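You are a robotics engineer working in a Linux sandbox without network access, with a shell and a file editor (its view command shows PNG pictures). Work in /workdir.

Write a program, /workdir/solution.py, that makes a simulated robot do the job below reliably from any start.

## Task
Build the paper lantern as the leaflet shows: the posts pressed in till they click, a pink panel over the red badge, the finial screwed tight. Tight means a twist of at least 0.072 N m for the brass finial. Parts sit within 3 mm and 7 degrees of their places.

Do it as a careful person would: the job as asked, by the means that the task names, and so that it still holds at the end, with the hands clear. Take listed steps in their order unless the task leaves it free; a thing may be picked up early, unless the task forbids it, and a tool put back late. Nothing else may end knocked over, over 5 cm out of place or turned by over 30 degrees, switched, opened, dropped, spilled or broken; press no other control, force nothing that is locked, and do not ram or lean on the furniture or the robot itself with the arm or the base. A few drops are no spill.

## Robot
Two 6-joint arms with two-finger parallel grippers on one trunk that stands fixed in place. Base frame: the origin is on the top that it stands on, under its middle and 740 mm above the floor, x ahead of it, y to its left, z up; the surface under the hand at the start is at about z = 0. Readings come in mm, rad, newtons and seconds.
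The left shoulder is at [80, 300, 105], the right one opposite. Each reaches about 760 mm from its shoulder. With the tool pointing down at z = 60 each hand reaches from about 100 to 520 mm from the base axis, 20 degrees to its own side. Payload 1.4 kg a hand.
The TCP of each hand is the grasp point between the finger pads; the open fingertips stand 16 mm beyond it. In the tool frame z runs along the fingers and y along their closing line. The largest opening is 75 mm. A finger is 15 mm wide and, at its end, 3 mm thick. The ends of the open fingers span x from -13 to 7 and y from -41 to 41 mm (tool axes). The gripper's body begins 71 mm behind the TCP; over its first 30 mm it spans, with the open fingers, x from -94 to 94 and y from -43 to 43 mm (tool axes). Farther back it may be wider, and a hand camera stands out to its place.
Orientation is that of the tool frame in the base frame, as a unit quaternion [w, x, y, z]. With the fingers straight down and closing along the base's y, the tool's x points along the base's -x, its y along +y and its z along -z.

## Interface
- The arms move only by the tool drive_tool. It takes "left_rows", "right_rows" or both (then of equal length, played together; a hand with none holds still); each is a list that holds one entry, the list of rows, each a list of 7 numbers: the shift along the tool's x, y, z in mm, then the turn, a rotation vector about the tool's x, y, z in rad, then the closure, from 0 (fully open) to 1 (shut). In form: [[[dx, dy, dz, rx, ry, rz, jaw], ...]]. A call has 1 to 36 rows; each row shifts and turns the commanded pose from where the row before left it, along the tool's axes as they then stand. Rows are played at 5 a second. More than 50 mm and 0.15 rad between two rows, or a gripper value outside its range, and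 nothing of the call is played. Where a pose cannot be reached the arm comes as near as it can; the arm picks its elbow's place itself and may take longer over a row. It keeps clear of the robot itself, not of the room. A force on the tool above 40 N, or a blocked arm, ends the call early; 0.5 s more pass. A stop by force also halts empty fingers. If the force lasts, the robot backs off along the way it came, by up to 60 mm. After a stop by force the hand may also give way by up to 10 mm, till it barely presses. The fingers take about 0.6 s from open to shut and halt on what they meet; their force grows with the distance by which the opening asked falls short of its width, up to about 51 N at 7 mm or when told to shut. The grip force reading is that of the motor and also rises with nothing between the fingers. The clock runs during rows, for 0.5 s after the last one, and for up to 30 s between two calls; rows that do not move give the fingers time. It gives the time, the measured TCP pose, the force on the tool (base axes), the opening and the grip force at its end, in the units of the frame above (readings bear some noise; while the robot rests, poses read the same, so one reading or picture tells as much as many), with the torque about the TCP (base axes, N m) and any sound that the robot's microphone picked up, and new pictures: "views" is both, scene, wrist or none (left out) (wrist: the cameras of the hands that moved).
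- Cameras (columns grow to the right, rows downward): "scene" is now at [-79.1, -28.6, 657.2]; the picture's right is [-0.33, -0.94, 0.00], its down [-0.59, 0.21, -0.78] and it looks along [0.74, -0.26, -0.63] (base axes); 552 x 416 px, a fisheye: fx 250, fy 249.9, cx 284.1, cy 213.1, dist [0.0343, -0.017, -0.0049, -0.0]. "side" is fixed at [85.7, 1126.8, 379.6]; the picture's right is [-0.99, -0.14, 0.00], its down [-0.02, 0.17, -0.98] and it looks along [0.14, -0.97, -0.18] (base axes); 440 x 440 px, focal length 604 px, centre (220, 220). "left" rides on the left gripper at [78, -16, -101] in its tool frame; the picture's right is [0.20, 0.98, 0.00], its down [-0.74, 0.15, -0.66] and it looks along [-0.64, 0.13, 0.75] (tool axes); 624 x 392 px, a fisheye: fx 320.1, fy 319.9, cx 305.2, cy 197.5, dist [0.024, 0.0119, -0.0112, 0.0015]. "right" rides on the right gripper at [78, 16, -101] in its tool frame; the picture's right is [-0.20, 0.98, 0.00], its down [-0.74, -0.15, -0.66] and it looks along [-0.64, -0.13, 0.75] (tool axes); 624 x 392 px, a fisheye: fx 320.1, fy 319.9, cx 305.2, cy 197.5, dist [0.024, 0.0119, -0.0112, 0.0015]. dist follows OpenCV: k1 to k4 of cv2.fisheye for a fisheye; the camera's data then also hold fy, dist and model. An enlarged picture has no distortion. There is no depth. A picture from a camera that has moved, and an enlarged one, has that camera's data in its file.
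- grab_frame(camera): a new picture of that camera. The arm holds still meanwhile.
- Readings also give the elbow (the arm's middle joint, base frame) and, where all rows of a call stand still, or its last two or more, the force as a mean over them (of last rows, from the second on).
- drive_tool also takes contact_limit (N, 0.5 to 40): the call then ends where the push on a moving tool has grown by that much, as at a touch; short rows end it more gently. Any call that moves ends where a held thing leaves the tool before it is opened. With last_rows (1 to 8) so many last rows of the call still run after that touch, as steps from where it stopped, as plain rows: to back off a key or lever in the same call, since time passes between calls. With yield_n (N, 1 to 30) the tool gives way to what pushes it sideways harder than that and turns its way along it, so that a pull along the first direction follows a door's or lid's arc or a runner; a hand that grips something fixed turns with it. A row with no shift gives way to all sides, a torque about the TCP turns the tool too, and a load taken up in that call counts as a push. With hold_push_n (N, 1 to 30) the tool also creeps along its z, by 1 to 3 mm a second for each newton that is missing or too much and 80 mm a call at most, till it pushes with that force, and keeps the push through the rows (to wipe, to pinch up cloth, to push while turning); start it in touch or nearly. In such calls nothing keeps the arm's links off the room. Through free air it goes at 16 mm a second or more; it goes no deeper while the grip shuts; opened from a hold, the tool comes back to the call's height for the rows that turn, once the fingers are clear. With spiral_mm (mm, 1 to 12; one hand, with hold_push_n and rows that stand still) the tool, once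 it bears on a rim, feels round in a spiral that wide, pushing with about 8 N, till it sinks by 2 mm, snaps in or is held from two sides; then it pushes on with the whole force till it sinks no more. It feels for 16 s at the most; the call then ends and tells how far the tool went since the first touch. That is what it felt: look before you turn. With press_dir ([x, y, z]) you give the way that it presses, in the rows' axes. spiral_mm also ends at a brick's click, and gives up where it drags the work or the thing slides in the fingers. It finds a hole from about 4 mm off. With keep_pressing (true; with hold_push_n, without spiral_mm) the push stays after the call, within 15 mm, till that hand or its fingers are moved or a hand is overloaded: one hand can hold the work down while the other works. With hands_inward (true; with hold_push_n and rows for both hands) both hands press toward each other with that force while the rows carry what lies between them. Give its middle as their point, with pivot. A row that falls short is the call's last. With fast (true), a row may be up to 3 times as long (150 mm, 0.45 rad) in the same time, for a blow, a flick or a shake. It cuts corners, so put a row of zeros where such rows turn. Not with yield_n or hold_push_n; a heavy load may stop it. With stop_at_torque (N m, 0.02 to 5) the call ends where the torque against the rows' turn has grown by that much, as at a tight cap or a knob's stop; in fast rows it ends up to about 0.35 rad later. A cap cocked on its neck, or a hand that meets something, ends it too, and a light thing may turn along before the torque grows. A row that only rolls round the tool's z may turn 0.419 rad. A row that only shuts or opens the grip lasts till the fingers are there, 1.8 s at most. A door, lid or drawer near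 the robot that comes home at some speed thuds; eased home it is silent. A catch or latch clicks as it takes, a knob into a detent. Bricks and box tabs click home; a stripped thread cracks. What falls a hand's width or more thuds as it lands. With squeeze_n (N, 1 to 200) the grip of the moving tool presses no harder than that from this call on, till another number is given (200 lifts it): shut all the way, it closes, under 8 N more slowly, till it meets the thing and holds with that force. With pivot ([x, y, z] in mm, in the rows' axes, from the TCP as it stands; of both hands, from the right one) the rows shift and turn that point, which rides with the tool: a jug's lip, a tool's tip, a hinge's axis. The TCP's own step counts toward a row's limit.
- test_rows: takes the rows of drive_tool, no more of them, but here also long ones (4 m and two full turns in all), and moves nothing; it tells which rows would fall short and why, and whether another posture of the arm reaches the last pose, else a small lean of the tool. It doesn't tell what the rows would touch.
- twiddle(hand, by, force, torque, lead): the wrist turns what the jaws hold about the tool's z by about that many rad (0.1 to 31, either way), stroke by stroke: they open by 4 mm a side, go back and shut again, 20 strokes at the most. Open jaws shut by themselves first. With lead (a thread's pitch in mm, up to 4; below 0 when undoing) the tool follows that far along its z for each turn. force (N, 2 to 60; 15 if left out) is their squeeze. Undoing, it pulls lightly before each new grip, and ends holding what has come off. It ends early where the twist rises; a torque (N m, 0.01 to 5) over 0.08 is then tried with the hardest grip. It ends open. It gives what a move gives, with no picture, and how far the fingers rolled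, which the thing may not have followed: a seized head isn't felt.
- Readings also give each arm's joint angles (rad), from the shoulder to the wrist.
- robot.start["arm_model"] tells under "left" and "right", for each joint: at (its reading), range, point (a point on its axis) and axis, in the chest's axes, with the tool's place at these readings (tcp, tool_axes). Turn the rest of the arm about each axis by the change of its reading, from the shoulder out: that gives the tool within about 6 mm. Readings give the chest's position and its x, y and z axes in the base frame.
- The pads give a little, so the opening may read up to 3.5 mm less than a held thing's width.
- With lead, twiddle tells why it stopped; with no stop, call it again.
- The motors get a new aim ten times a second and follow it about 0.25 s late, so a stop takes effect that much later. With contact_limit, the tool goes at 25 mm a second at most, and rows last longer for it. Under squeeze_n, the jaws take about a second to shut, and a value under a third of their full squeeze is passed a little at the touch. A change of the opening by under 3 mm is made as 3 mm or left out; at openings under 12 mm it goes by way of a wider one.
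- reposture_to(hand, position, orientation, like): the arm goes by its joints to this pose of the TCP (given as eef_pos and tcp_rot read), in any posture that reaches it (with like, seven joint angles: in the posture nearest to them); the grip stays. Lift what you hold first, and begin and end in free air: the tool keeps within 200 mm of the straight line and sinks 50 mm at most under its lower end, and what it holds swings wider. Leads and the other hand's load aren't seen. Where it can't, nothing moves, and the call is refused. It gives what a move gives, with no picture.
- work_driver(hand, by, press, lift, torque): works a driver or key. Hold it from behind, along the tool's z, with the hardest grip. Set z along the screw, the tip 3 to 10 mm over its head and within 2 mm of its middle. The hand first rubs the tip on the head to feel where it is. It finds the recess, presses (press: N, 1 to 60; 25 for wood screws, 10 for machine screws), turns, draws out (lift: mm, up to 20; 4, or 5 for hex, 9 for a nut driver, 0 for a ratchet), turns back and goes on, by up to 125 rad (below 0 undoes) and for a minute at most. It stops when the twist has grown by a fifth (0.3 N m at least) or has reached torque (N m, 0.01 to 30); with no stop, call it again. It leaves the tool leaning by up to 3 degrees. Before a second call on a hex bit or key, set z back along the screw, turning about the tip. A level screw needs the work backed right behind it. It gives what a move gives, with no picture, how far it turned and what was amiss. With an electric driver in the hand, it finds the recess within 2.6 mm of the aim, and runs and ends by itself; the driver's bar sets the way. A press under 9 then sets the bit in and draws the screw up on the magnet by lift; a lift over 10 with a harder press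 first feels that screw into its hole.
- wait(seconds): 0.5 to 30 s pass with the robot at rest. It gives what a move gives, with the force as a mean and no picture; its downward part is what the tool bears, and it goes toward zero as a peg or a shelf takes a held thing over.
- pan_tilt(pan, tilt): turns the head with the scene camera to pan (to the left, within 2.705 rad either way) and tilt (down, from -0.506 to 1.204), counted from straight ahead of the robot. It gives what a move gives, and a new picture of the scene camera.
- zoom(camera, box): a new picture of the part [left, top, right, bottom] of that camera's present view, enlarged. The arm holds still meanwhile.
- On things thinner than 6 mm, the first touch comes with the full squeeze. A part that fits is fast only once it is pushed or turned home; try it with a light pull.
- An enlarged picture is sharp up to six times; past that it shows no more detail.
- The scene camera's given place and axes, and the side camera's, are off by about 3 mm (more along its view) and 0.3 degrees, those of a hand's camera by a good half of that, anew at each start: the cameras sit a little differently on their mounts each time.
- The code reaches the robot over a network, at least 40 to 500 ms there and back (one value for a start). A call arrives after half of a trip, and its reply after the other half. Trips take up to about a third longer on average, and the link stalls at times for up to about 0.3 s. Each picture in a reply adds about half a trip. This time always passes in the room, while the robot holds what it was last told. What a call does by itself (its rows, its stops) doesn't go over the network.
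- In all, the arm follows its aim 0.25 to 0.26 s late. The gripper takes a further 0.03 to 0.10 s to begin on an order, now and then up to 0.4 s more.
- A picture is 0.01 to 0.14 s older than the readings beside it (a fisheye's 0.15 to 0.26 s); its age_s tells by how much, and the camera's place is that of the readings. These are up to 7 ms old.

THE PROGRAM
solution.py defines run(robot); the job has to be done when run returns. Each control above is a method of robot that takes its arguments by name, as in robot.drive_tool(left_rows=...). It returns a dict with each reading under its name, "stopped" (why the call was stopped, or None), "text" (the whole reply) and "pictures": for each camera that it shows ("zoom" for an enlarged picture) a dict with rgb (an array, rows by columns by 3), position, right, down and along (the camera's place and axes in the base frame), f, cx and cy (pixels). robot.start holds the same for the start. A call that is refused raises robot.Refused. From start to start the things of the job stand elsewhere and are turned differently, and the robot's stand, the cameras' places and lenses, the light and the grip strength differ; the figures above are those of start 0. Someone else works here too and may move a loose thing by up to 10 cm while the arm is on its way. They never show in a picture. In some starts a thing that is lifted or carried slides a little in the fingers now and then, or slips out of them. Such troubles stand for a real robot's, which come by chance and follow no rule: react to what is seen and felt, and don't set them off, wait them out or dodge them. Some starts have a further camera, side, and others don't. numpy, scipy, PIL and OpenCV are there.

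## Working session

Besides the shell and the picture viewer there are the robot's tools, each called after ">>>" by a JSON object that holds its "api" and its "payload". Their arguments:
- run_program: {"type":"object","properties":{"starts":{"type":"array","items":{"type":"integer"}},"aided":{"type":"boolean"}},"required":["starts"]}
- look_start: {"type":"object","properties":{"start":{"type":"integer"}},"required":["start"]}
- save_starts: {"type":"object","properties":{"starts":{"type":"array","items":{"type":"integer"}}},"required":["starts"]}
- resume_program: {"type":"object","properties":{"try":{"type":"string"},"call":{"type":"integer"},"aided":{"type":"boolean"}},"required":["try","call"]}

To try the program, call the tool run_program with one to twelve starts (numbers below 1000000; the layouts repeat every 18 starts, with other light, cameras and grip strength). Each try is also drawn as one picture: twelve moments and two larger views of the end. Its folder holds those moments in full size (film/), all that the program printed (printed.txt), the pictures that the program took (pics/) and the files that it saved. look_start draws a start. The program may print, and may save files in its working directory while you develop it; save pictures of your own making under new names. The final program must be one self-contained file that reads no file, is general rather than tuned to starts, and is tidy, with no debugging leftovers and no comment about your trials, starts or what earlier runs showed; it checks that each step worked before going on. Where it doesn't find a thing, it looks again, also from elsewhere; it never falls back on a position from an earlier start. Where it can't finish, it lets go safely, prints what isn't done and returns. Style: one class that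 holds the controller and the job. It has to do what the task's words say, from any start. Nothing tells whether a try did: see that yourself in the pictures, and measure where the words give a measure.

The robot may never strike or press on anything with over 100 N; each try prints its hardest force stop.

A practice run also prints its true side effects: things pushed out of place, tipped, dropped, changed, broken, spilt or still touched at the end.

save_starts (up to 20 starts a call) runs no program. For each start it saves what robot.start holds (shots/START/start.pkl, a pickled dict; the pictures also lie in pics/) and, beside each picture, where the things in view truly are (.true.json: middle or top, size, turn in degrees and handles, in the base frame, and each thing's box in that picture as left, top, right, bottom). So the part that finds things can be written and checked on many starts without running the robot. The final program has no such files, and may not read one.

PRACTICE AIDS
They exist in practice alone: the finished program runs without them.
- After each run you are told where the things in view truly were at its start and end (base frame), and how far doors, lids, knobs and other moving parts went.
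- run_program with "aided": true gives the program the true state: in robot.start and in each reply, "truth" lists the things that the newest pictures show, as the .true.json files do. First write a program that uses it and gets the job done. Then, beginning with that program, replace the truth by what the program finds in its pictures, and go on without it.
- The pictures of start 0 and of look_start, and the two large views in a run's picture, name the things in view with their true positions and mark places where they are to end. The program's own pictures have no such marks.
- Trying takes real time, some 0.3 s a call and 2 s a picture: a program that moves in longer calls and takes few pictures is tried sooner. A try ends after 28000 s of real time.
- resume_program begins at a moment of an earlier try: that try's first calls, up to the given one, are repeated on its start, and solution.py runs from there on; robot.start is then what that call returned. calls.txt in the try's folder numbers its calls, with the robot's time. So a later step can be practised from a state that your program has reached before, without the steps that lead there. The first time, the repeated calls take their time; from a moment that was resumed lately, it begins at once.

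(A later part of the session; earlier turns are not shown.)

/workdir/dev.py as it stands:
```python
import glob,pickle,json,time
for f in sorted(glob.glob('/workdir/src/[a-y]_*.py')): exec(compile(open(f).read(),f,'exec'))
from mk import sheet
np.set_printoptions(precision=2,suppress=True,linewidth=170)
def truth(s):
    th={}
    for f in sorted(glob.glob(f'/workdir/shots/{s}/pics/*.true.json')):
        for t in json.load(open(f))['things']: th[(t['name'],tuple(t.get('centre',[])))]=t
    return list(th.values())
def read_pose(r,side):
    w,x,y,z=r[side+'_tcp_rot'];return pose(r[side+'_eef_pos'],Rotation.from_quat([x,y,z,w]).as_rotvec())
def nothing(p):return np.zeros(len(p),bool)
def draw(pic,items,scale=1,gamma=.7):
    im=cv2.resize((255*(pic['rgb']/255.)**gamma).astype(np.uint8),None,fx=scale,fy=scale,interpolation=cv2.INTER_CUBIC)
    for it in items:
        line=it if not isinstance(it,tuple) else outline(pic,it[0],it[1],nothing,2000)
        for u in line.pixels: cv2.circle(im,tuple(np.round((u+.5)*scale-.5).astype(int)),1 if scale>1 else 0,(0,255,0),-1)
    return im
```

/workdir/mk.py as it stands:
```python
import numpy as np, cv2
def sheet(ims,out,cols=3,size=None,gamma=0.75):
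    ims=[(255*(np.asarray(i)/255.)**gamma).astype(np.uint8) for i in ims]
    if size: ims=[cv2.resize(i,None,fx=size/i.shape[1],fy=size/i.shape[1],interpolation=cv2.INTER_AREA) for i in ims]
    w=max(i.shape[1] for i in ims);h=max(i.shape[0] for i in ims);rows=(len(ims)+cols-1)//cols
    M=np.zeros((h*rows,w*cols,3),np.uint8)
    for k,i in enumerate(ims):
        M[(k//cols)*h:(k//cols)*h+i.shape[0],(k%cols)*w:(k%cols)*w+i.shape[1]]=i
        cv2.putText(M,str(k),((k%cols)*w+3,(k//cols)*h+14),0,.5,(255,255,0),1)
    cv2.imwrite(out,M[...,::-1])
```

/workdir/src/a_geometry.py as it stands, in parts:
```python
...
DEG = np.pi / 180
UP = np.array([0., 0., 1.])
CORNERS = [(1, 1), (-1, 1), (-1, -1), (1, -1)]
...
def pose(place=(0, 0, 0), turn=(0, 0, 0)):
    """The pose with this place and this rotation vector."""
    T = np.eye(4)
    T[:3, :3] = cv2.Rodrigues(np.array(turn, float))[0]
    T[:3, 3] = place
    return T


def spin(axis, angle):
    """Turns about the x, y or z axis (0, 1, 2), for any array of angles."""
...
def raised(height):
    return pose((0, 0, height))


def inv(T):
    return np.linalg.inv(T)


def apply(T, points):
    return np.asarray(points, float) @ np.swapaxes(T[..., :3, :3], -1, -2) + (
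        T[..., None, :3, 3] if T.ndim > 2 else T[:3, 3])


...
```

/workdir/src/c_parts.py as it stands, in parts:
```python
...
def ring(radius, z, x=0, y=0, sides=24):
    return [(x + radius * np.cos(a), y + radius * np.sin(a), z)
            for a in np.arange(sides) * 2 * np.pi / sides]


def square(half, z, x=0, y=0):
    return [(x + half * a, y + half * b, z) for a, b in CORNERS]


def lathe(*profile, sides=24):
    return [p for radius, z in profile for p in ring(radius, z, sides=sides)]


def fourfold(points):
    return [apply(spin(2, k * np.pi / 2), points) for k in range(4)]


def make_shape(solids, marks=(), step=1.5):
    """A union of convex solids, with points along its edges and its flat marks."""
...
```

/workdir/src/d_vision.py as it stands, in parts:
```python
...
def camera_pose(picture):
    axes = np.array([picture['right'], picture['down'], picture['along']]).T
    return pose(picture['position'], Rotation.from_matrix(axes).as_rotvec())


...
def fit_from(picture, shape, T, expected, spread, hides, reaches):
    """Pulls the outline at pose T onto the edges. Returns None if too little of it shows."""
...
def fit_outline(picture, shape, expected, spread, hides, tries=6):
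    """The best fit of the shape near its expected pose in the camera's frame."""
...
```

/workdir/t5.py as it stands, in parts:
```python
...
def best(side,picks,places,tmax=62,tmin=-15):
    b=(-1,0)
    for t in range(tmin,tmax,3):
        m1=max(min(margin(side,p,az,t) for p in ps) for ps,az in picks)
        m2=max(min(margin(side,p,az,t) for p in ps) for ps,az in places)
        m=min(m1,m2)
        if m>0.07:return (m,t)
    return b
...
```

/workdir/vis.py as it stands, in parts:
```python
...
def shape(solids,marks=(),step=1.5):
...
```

View /workdir/tmp/a.png

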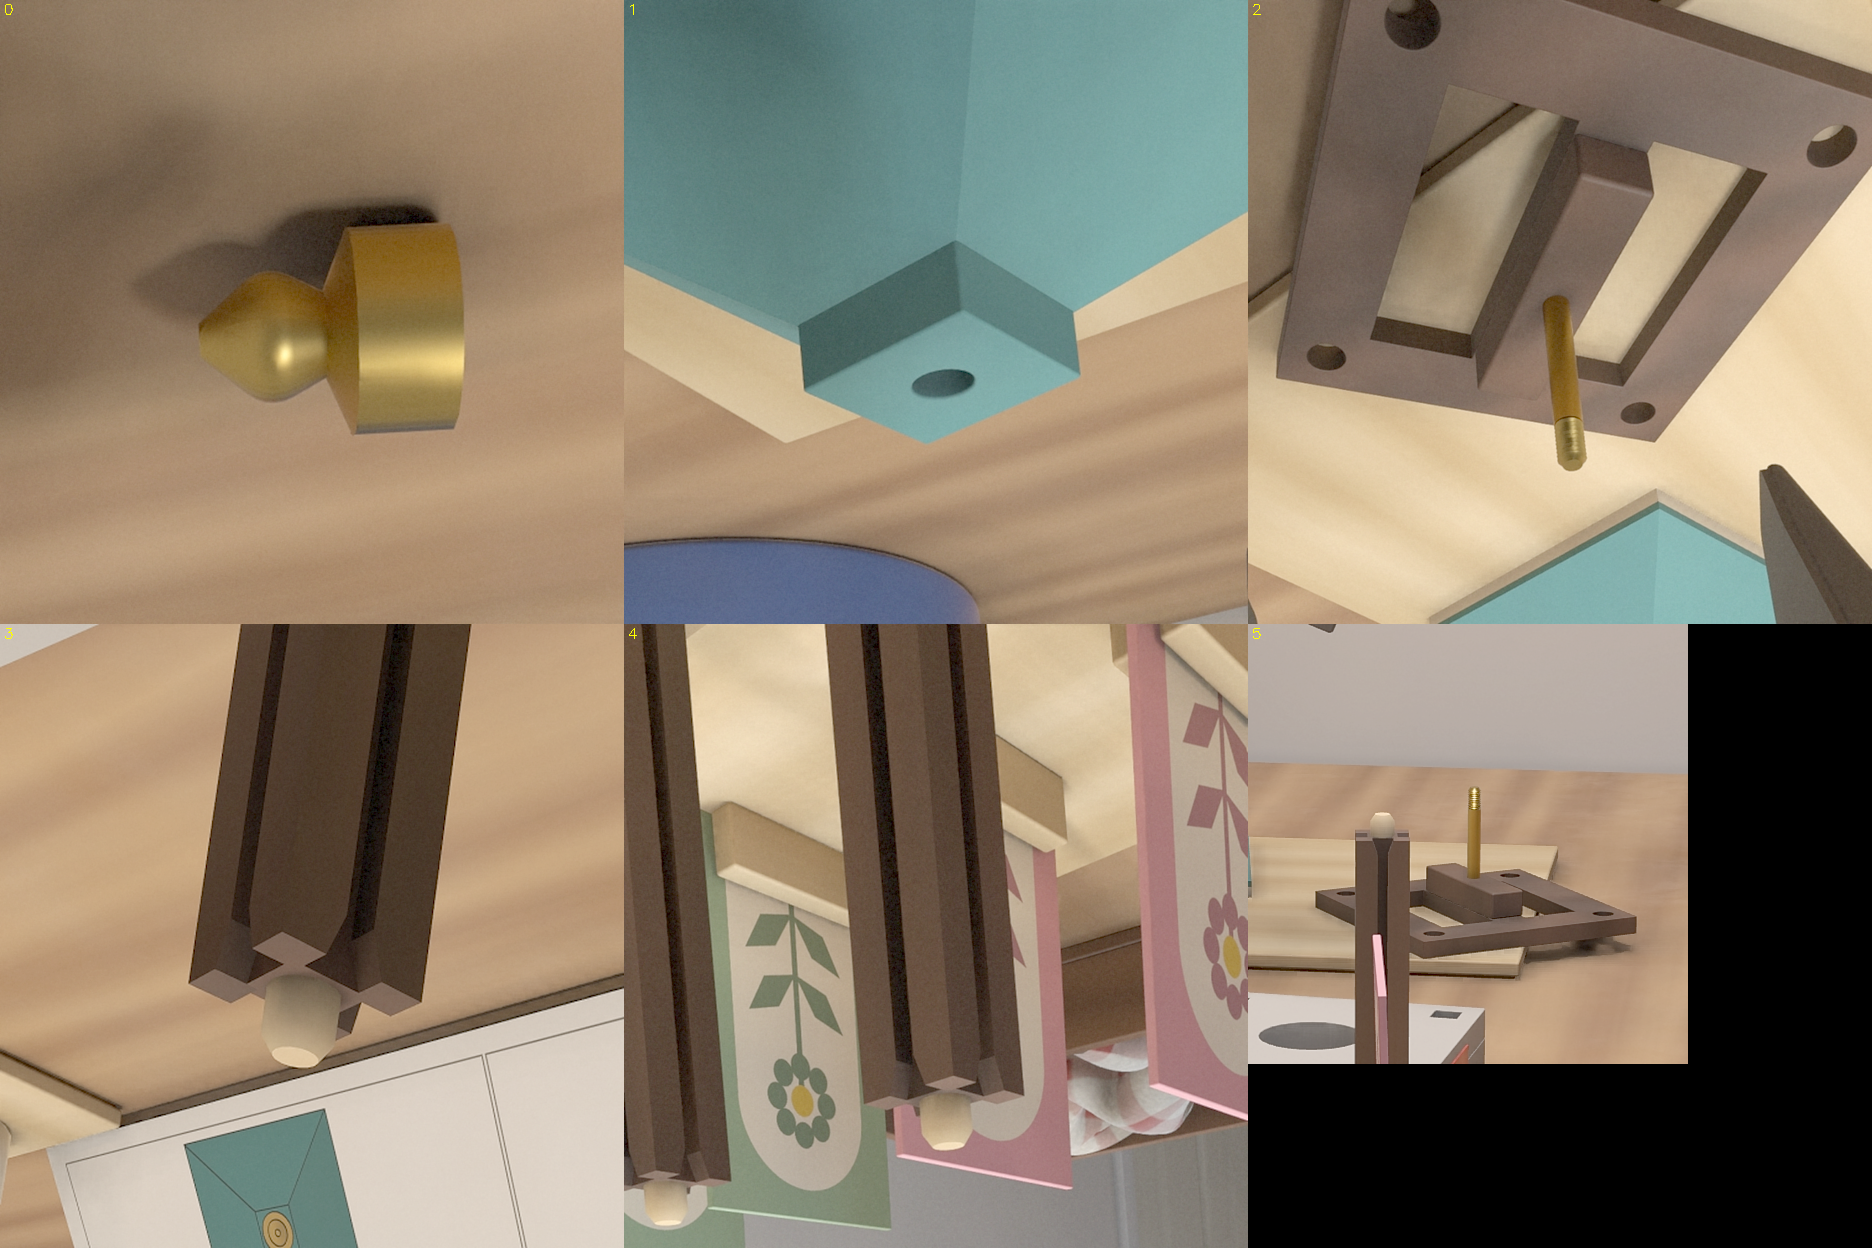

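```bash
cd /workdir; cat > m1.py <<'E'
exec(open('dev.py').read())
import sys
def post(top=122,flare=6,g=2.2,gt=4,core=4,pr=4,pt=2.6,pz=126):
    col=[(x,y,z) for z,a in((10,g),(top-flare,g),(top,gt)) for x in(a,9) for y in(a,9)]
    return make_shape(fourfold(col)+[box(-core,core,-core,core,10,top),square(4,0)+square(5,1)+square(5,10),lathe((pr,top),(pr,pz),(pt,129),sides=16)],step=1)
def frame(i=34,t=8,w=8,h=18,l=34,hr=5,r=3,hp=43):
    side=[(x*a,a,z) for a in(i,54) for x in(-1,1) for z in(0,t)]
    return make_shape(fourfold(side)+[box(-l,l,-w,w,0,h),lathe((r,h),(r,60),(r-1.2,62),sides=12)],[(ring(hr,t,hp*a,hp*b,16),UP) for a,b in CORNERS])
def roof(h=58.5,t=6,m=4,c=13,ct=13,z=41,hr=4.2):
    return make_shape([square(h,0)+square(h,t)+square(ct,z),square(c,z-1)+square(c,51)],[(ring(hr,51,sides=16),UP)])
def light(h=28,b=1.5,f1=2.3,f2=4.2,fz=36,r=19):
    return make_shape([lathe((r-1,0),(r,1),(r,h-b),(r-.3*b,h-.3*b),(r-b,h),sides=32),lathe((f1,h),(f2,fz),(.6,47),sides=12)],step=1)
def finial(h=11.5,nz=15,nr=5.2,bz=21,br=7.3,tr=1.8,hr=3.2,b2=2):
    return make_shape([lathe((12,0),(12,h),(nr,nz)),lathe((nr,nz),(br-.5,bz-b2),(br,bz),(br-.6,bz+b2),(tr,30))],[(ring(hr,0,sides=16),-UP)],step=1)
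def panel(a=27,z=73,b=8):
    arch=[(a*np.cos(t),z+a*np.sin(t)) for t in np.linspace(0,np.pi,13)]+[(-a,b),(a,b)]
    return make_shape([box(-37.5,37.5,-1,1,0,110)],[([(x,s,zz) for x,zz in arch],(0,s,0)) for s in(-1,1)],step=2)
L=pickle.load(open('runs/004_start0/log.pkl','rb'))
P=lambda i:list(L[i][2]['pictures'].values())[0]
Y=lambda x,y,z,a:pose((x,y,z),(0,0,a*DEG))
fin=Y(403,-665,12,-108)
jobs=dict(post=(post,[(21,Y(225,-1,12,-82)),(23,Y(225,-1,12,-82)),(29,Y(225,-1,12,-82)),(31,Y(225,-1,12,-82)),(24,Y(225,-1,12,-82)),(26,Y(225,-1,12,-82)),(4,Y(225,-1,12,-82))]),
 frame=(frame,[(i,Y(232,-405,8,-56)) for i in(3,17,19,26)]),roof=(roof,[(i,Y(407,-483,8,-170)) for i in(2,11,13,27,17)]),
 light=(light,[(i,Y(474,-384,8,0)) for i in(1,15,11)]),finial=(finial,[(i,None) for i in(0,7,9)]),
 panel=(panel,[(31,Y(280,120,8,-82)),(31,Y(349,130,8,-82)),(29,Y(280,120,8,-82)),(4,Y(210,110,8,-82)),(25,Y(210,110,8,-82)),(25,Y(280,120,8,-82))]))
def spread(C,W,cam):
    A=lambda T:np.block([[T[:3,:3],np.cross(T[:3,3],T[:3,:3].T).T],[np.zeros((3,3)),T[:3,:3]]])
    sd=[3,3,3,.006,.006,.006] if cam in('scene','side') else [5,5,5,.04,.04,.04]
    J=A(inv(W)@C);return J@np.diag(sd)**2@J.T+np.diag([1,1,1,.01,.01,.02])**2
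if __name__=='__main__':
  import inspect
  for name in sys.argv[1:]:
    fn,views=jobs[name];par={k:float(v.default) for k,v in inspect.signature(fn).parameters.items()};S=fn(**par);fits=[]
    for i,W in views:
        pic=P(i);C=camera_pose(pic);best=None
        for Wk in ([W] if W is not None else [pose((403,-665,12),(0,0,a))@spin(1,np.pi/2)@raised(-15) for a in np.arange(8)*np.pi/4]):
            sp=spread(C,Wk,L[i][1])+np.diag([0,0,0,.2,.2,0])**2*(W is None)
            f=fit_outline(pic,S,inv(C)@Wk,sp,nothing,tries=14 if W is not None else 3)
            if f and(not best or f.merit>best.merit):best=f
        if best:fits.append((pic,best.T));print(name,i,round(best.score,2),round(best.surprise,1),(C@best.T)[:3,3])
    def total(par):
        S=fn(**par);out=[fit_from(p,S,T,T,np.diag([2,2,2,.02,.02,.02])**2,nothing,(5,3,2.5)) for p,T in fits]
        return sum(o.score for o in out),out
    cur,out=total(par)
    for steps in((-3,-2,-1,1,2,3),(-.6,-.3,.3,.6),(-.3,-.15,.15,.3)):
        for k in par:
            v=par[k]
            for d in steps:
                if v+d<=.3:continue
                try:t,o=total({**par,k:v+d})
                except Exception as e:continue
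                if t>cur+.002:cur,out,par[k]=t,o,v+d
        fits=[(p,o.T) for (p,_),o in zip(fits,out)]
    print(name,{k:round(v,2) for k,v in par.items()},[round(o.score,2) for o in out])
    sheet([draw(p,[o.line],gamma=.6) for (p,_),o in zip(fits,out)],f'tmp/{name}.png',4,gamma=1)
E
export OMP_NUM_THREADS=1 OPENBLAS_NUM_THREADS=1; (python3 m1.py post light finial > tmp/o1 2>&1 &) ; time python3 m1.py frame roof panel; sleep 45; cat tmp/o1
```

```text
frame 3 0.81 1.1 [ 230.71 -404.64   10.9 ]
frame 17 0.82 6.5 [ 230.33 -402.59    8.71]
frame 19 0.78 5.0 [ 232.49 -402.02    6.92]
frame 26 0.74 0.1 [ 230.87 -404.22    5.09]
frame {'i': 34.0, 't': 7.7, 'w': 8.0, 'h': 19.25, 'l': 34.3, 'hr': 4.85, 'r': 3.0, 'hp': 43.0} [np.float64(0.87), np.float64(0.83), np.float64(0.88), np.float64(0.78)]
roof 2 0.62 2.0 [ 405.81 -482.91   13.  ]
roof 11 0.78 4.2 [ 405.85 -480.6     9.09]
roof 13 0.55 9.4 [ 399.08 -475.55   10.96]
roof 27 0.63 1.6 [ 406.26 -481.57    6.03]
roof 17 0.62 3.1 [ 397.31 -492.69    6.76]
roof {'h': 59.8, 't': 5.7, 'm': 4.0, 'c': 13.0, 'ct': 14.4, 'z': 40.85, 'hr': 0.3} [np.float64(0.86), np.float64(0.77), np.float64(0.66), np.float64(0.65), np.float64(0.75)]
panel 31 0.49 7.9 [281.66 110.6   -9.39]
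panel 31 0.37 11.8 [306.03 150.51 -18.87]
panel 29 0.55 13.5 [277.76  95.35 -22.82]
panel 4 0.62 2.1 [214.99 113.8   10.27]
panel 25 0.83 7.1 [207.28 110.74   6.43]
panel 25 0.8 9.1 [276.56 117.33  13.32]
panel {'a': 27.0, 'z': 76.0, 'b': 8.3} [np.float64(0.51), np.float64(0.37), np.float64(0.57), np.float64(0.62), np.float64(0.82), np.float64(0.8)]
post 21 0.61 0.7 [222.22  -7.76  13.08]
post 29 0.69 4.5 [222.52   0.7    6.25]
post 31 0.25 4.7 [220.68   3.97   8.42]
post 24 0.77 0.5 [223.34   0.04  10.18]
post 26 0.78 0.6 [223.41  -0.14  10.17]
post 4 0.72 0.4 [225.21   0.31  12.77]
post {'top': 121.75, 'flare': 4.15, 'g': 1.75, 'gt': 2.0, 'core': 6.55, 'pr': 4.0, 'pt': 2.6, 'pz': 126.3} [np.float64(0.84), np.float64(0.92), np.float64(0.89), np.float64(0.8), np.float64(0.82), np.float64(0.87)]
light 1 0.69 0.1 [ 473.92 -384.32    8.83]
light 15 0.49 3.3 [ 479.36 -382.59    1.04]
light 11 0.79 2.4 [ 481.28 -386.57    5.59]
light {'h': 27.55, 'b': 1.05, 'f1': 2.9, 'f2': 5.2, 'fz': 36.0, 'r': 19.3} [np.float64(0.79), np.float64(0.64), np.float64(0.83)]
finial 0 0.79 2.9 [ 405.96 -650.82   15.5 ]
finial 7 0.4 3.3 [ 410.68 -649.69   13.5 ]
finial 9 0.35 6.4 [ 404.21 -661.     12.18]
finial {'h': 12.1, 'nz': 12.7, 'nr': 5.2, 'bz': 21.45, 'br': 7.6, 'tr': 1.8, 'hr': 3.2, 'b2': 1.7} [np.float64(0.88), np.float64(0.44), np.float64(0.43)]
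real	0m33.033s
user	0m27.177s
sys	0m0.265s
```

```bash
cd /workdir; python3 - <<'E'
import cv2,numpy as np
ims=[cv2.imread(f'tmp/{n}.png') for n in ('post','roof','finial','light')]
w=max(i.shape[1] for i in ims)
ims=[np.pad(i,((0,0),(0,w-i.shape[1]),(0,0))) for i in ims]
cv2.imwrite('tmp/a.png',cv2.resize(np.vstack(ims[:2]),None,fx=.75,fy=.75,interpolation=cv2.INTER_AREA))
cv2.imwrite('tmp/b.png',np.vstack(ims[2:])[:,:1872])
E
```

```text
(no output)
```

View /workdir/tmp/a.png

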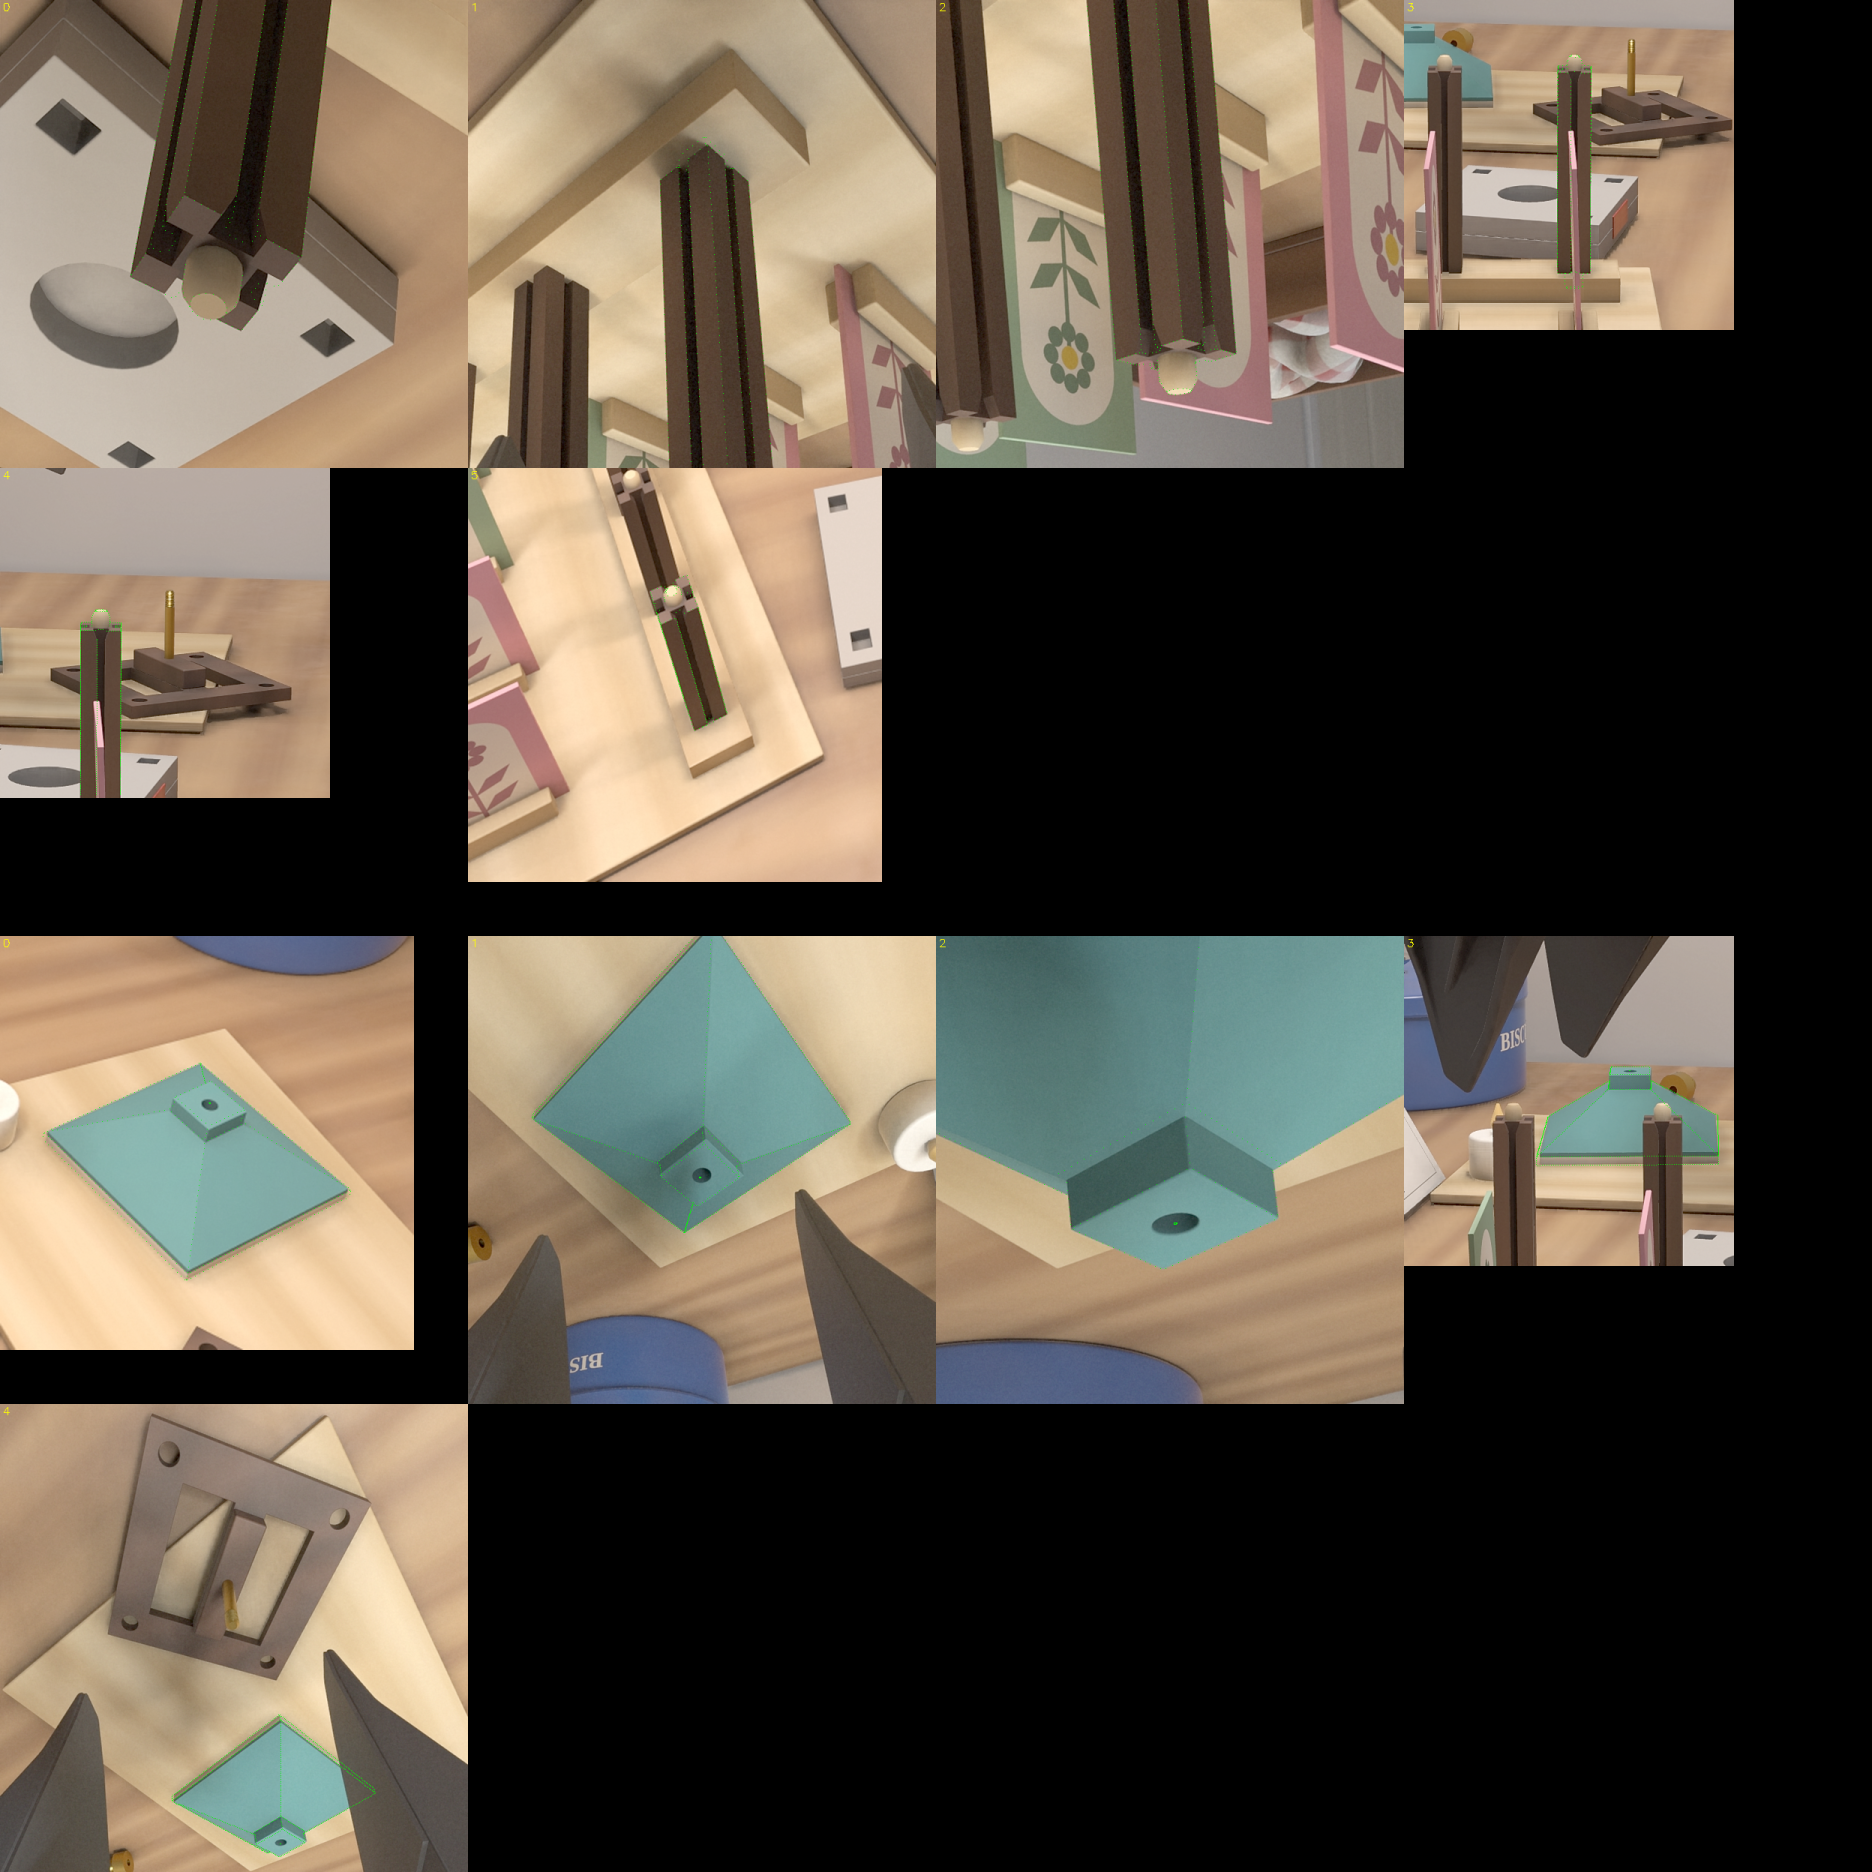

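View /workdir/tmp/b.png

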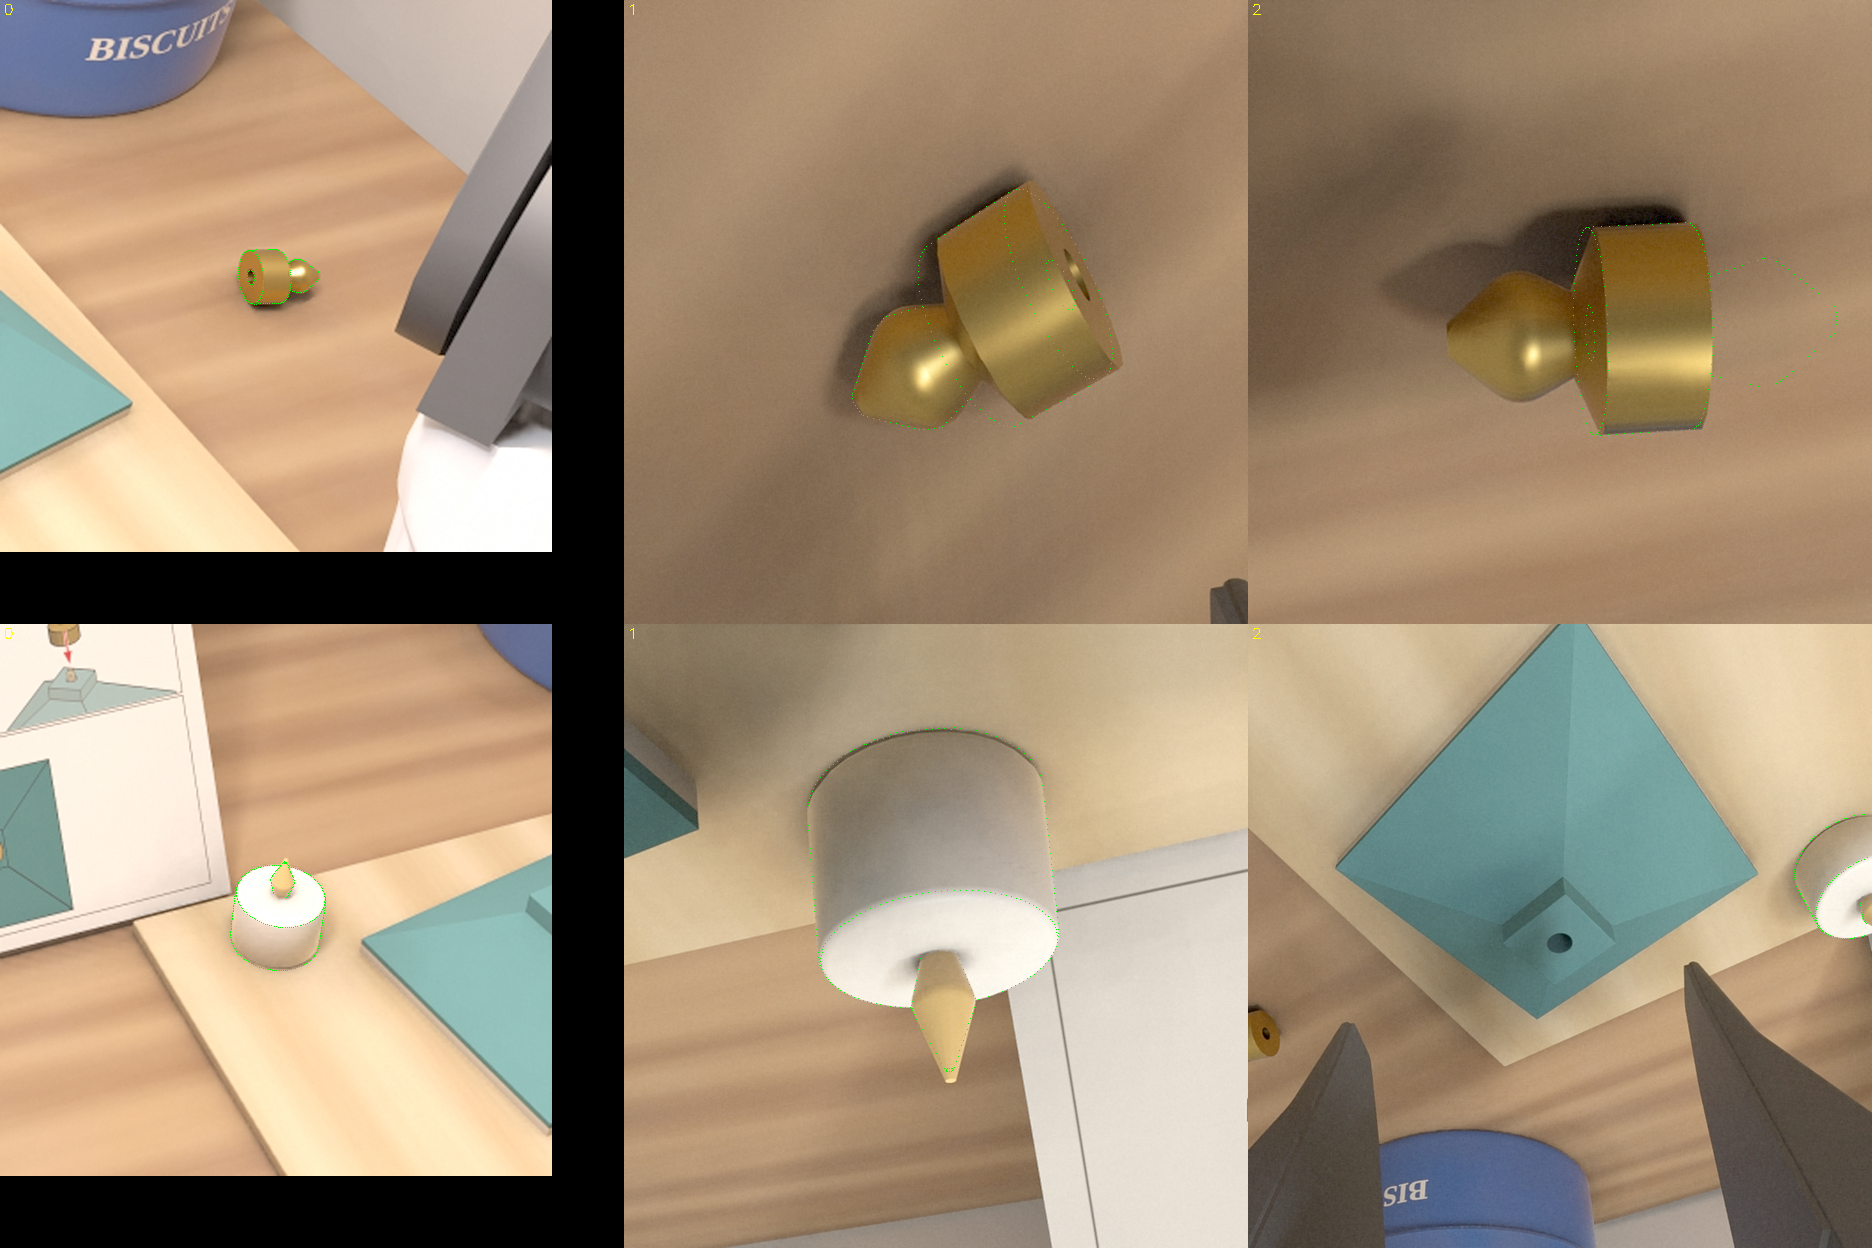

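```bash
cd /workdir; python3 - <<'E'
import re
s=open('m1.py').read()
s=s.replace("def roof(h=58.5,t=6,m=4,c=13,ct=13,z=41,hr=4.2):\n    return make_shape([square(h,0)+square(h,t)+square(ct,z),square(c,z-1)+square(c,51)],[(ring(hr,51,sides=16),UP)])",
"def roof(t=6,m=4,c=14,ct=14,z=41,top=51):\n    h=58.5;return make_shape([square(h,0)+square(h,t)+square(ct,z),square(c,z-1)+square(c,top)],[(ring(3.6,top,sides=16),UP)]+[(apply(spin(2,k*np.pi/2),[(h,-h,m),(h,h,m)]),spin(2,k*np.pi/2)[:3,0]) for k in range(4)])")
s=s.replace("def finial(h=11.5,nz=15,nr=5.2,bz=21,br=7.3,tr=1.8,hr=3.2,b2=2):\n    return make_shape([lathe((12,0),(12,h),(nr,nz)),lathe((nr,nz),(br-.5,bz-b2),(br,bz),(br-.6,bz+b2),(tr,30))],[(ring(hr,0,sides=16),-UP)],step=1)",
"def finial(h=12,nz=15,nr=4.8,bz=21.3,br=7.5,tr=1.8,r1=6.7,r2=6.7):\n    return make_shape([lathe((12,0),(12,h),(nr,nz)),lathe((nr,nz),(r1,18.5),(br,bz),(r2,24),(tr,30))],[(ring(3.2,0,sides=16),-UP)],step=1)")
s=s.replace("[pose((403,-665,12),(0,0,a))@spin(1,np.pi/2)@raised(-15) for a in np.arange(8)*np.pi/4]","[pose((403,-665,12),(0,0,a))@spin(1,np.pi/2)@raised(-15) for a in np.array([-75,-80,-70,-85,-90,-65])*DEG]")
s=s.replace("def light(h=28,b=1.5,f1=2.3,f2=4.2,fz=36,r=19):\n    return make_shape([lathe((r-1,0),(r,1),","def light(h=27,b=1.2,f1=3,f2=5,fz=35,c=2):\n    r=19;return make_shape([lathe((r-c,0),(r,c),")
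s=s.replace("col=[(x,y,z) for z,a in((10,g),(top-flare,g),(top,gt))","col=[(x,y,z) for z,a in((10,g),(top-flare,g),(top,4.2))").replace("box(-core,core,-core,core,10,top)","box(-4,4,-4,4,10,top)").replace("g=2.2,gt=4,core=4,","g=1.8,")
s=s.replace("tries=14 if W is not None else 3","tries=30 if W is not None else 6")
open('m1.py','w').write(s)
E
export OMP_NUM_THREADS=1 OPENBLAS_NUM_THREADS=1; (python3 m1.py post light > tmp/o1 2>&1 &) ; time python3 m1.py finial roof; sleep 15; cat tmp/o1
python3 - <<'E'
import cv2,numpy as np
ims=[cv2.imread(f'tmp/{n}.png')[:624] for n in ('roof','finial','light')]
w=max(i.shape[1] for i in ims)
ims=[np.pad(i,((0,0),(0,w-i.shape[1]),(0,0))) for i in ims]
cv2.imwrite('tmp/b.png',np.vstack(ims)[:,:1872])
E
```

```text
finial 0 0.89 3.0 [ 406.14 -650.92   15.38]
finial 7 0.35 3.4 [ 410.54 -649.65   13.84]
finial 9 0.7 4.5 [ 408.8  -649.41   12.69]
finial {'h': 12.0, 'nz': 15.0, 'nr': 5.1, 'bz': 20.15, 'br': 7.5, 'tr': 2.1, 'r1': 6.7, 'r2': 6.7} [np.float64(0.87), np.float64(0.35), np.float64(0.84)]
roof 2 0.71 4.1 [ 404.52 -481.74   14.19]
roof 11 0.72 4.2 [ 406.86 -480.83    7.29]
roof 13 0.58 5.1 [ 411.33 -480.93    4.2 ]
roof 27 0.6 0.2 [ 406.27 -481.64    6.36]
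roof 17 0.63 4.4 [ 397.77 -493.3     6.62]
roof {'t': 7.6, 'm': 4.85, 'c': 13.75, 'ct': 14.0, 'z': 41.0, 'top': 50.7} [np.float64(0.95), np.float64(0.87), np.float64(0.79), np.float64(0.84), np.float64(0.83)]
post 21 0.79 0.4 [221.54  -6.5   14.38]
post 29 0.91 3.4 [220.35  -2.94  10.37]
post 31 0.87 4.3 [217.81  -0.85   9.92]
post 24 0.78 0.4 [223.39  -0.31  10.07]
post 26 0.81 0.4 [223.45  -0.52  10.06]
post 4 0.84 0.3 [225.5    0.32  12.14]
post {'top': 122.0, 'flare': 5.0, 'g': 1.8, 'pr': 4.0, 'pt': 2.6, 'pz': 127.0} [np.float64(0.85), np.float64(0.91), np.float64(0.89), np.float64(0.77), np.float64(0.82), np.float64(0.85)]
light 1 0.51 0.1 [ 473.6  -384.16    8.81]
light 15 0.62 3.2 [ 474.71 -381.57    4.04]
light 11 0.77 0.7 [ 476.99 -386.82   10.1 ]
light {'h': 27.15, 'b': 1.2, 'f1': 2.7, 'f2': 5.15, 'fz': 35.3, 'c': 0.7} [np.float64(0.81), np.float64(0.63), np.float64(0.82)]
real	0m23.265s
user	0m20.084s
sys	0m0.204s
```

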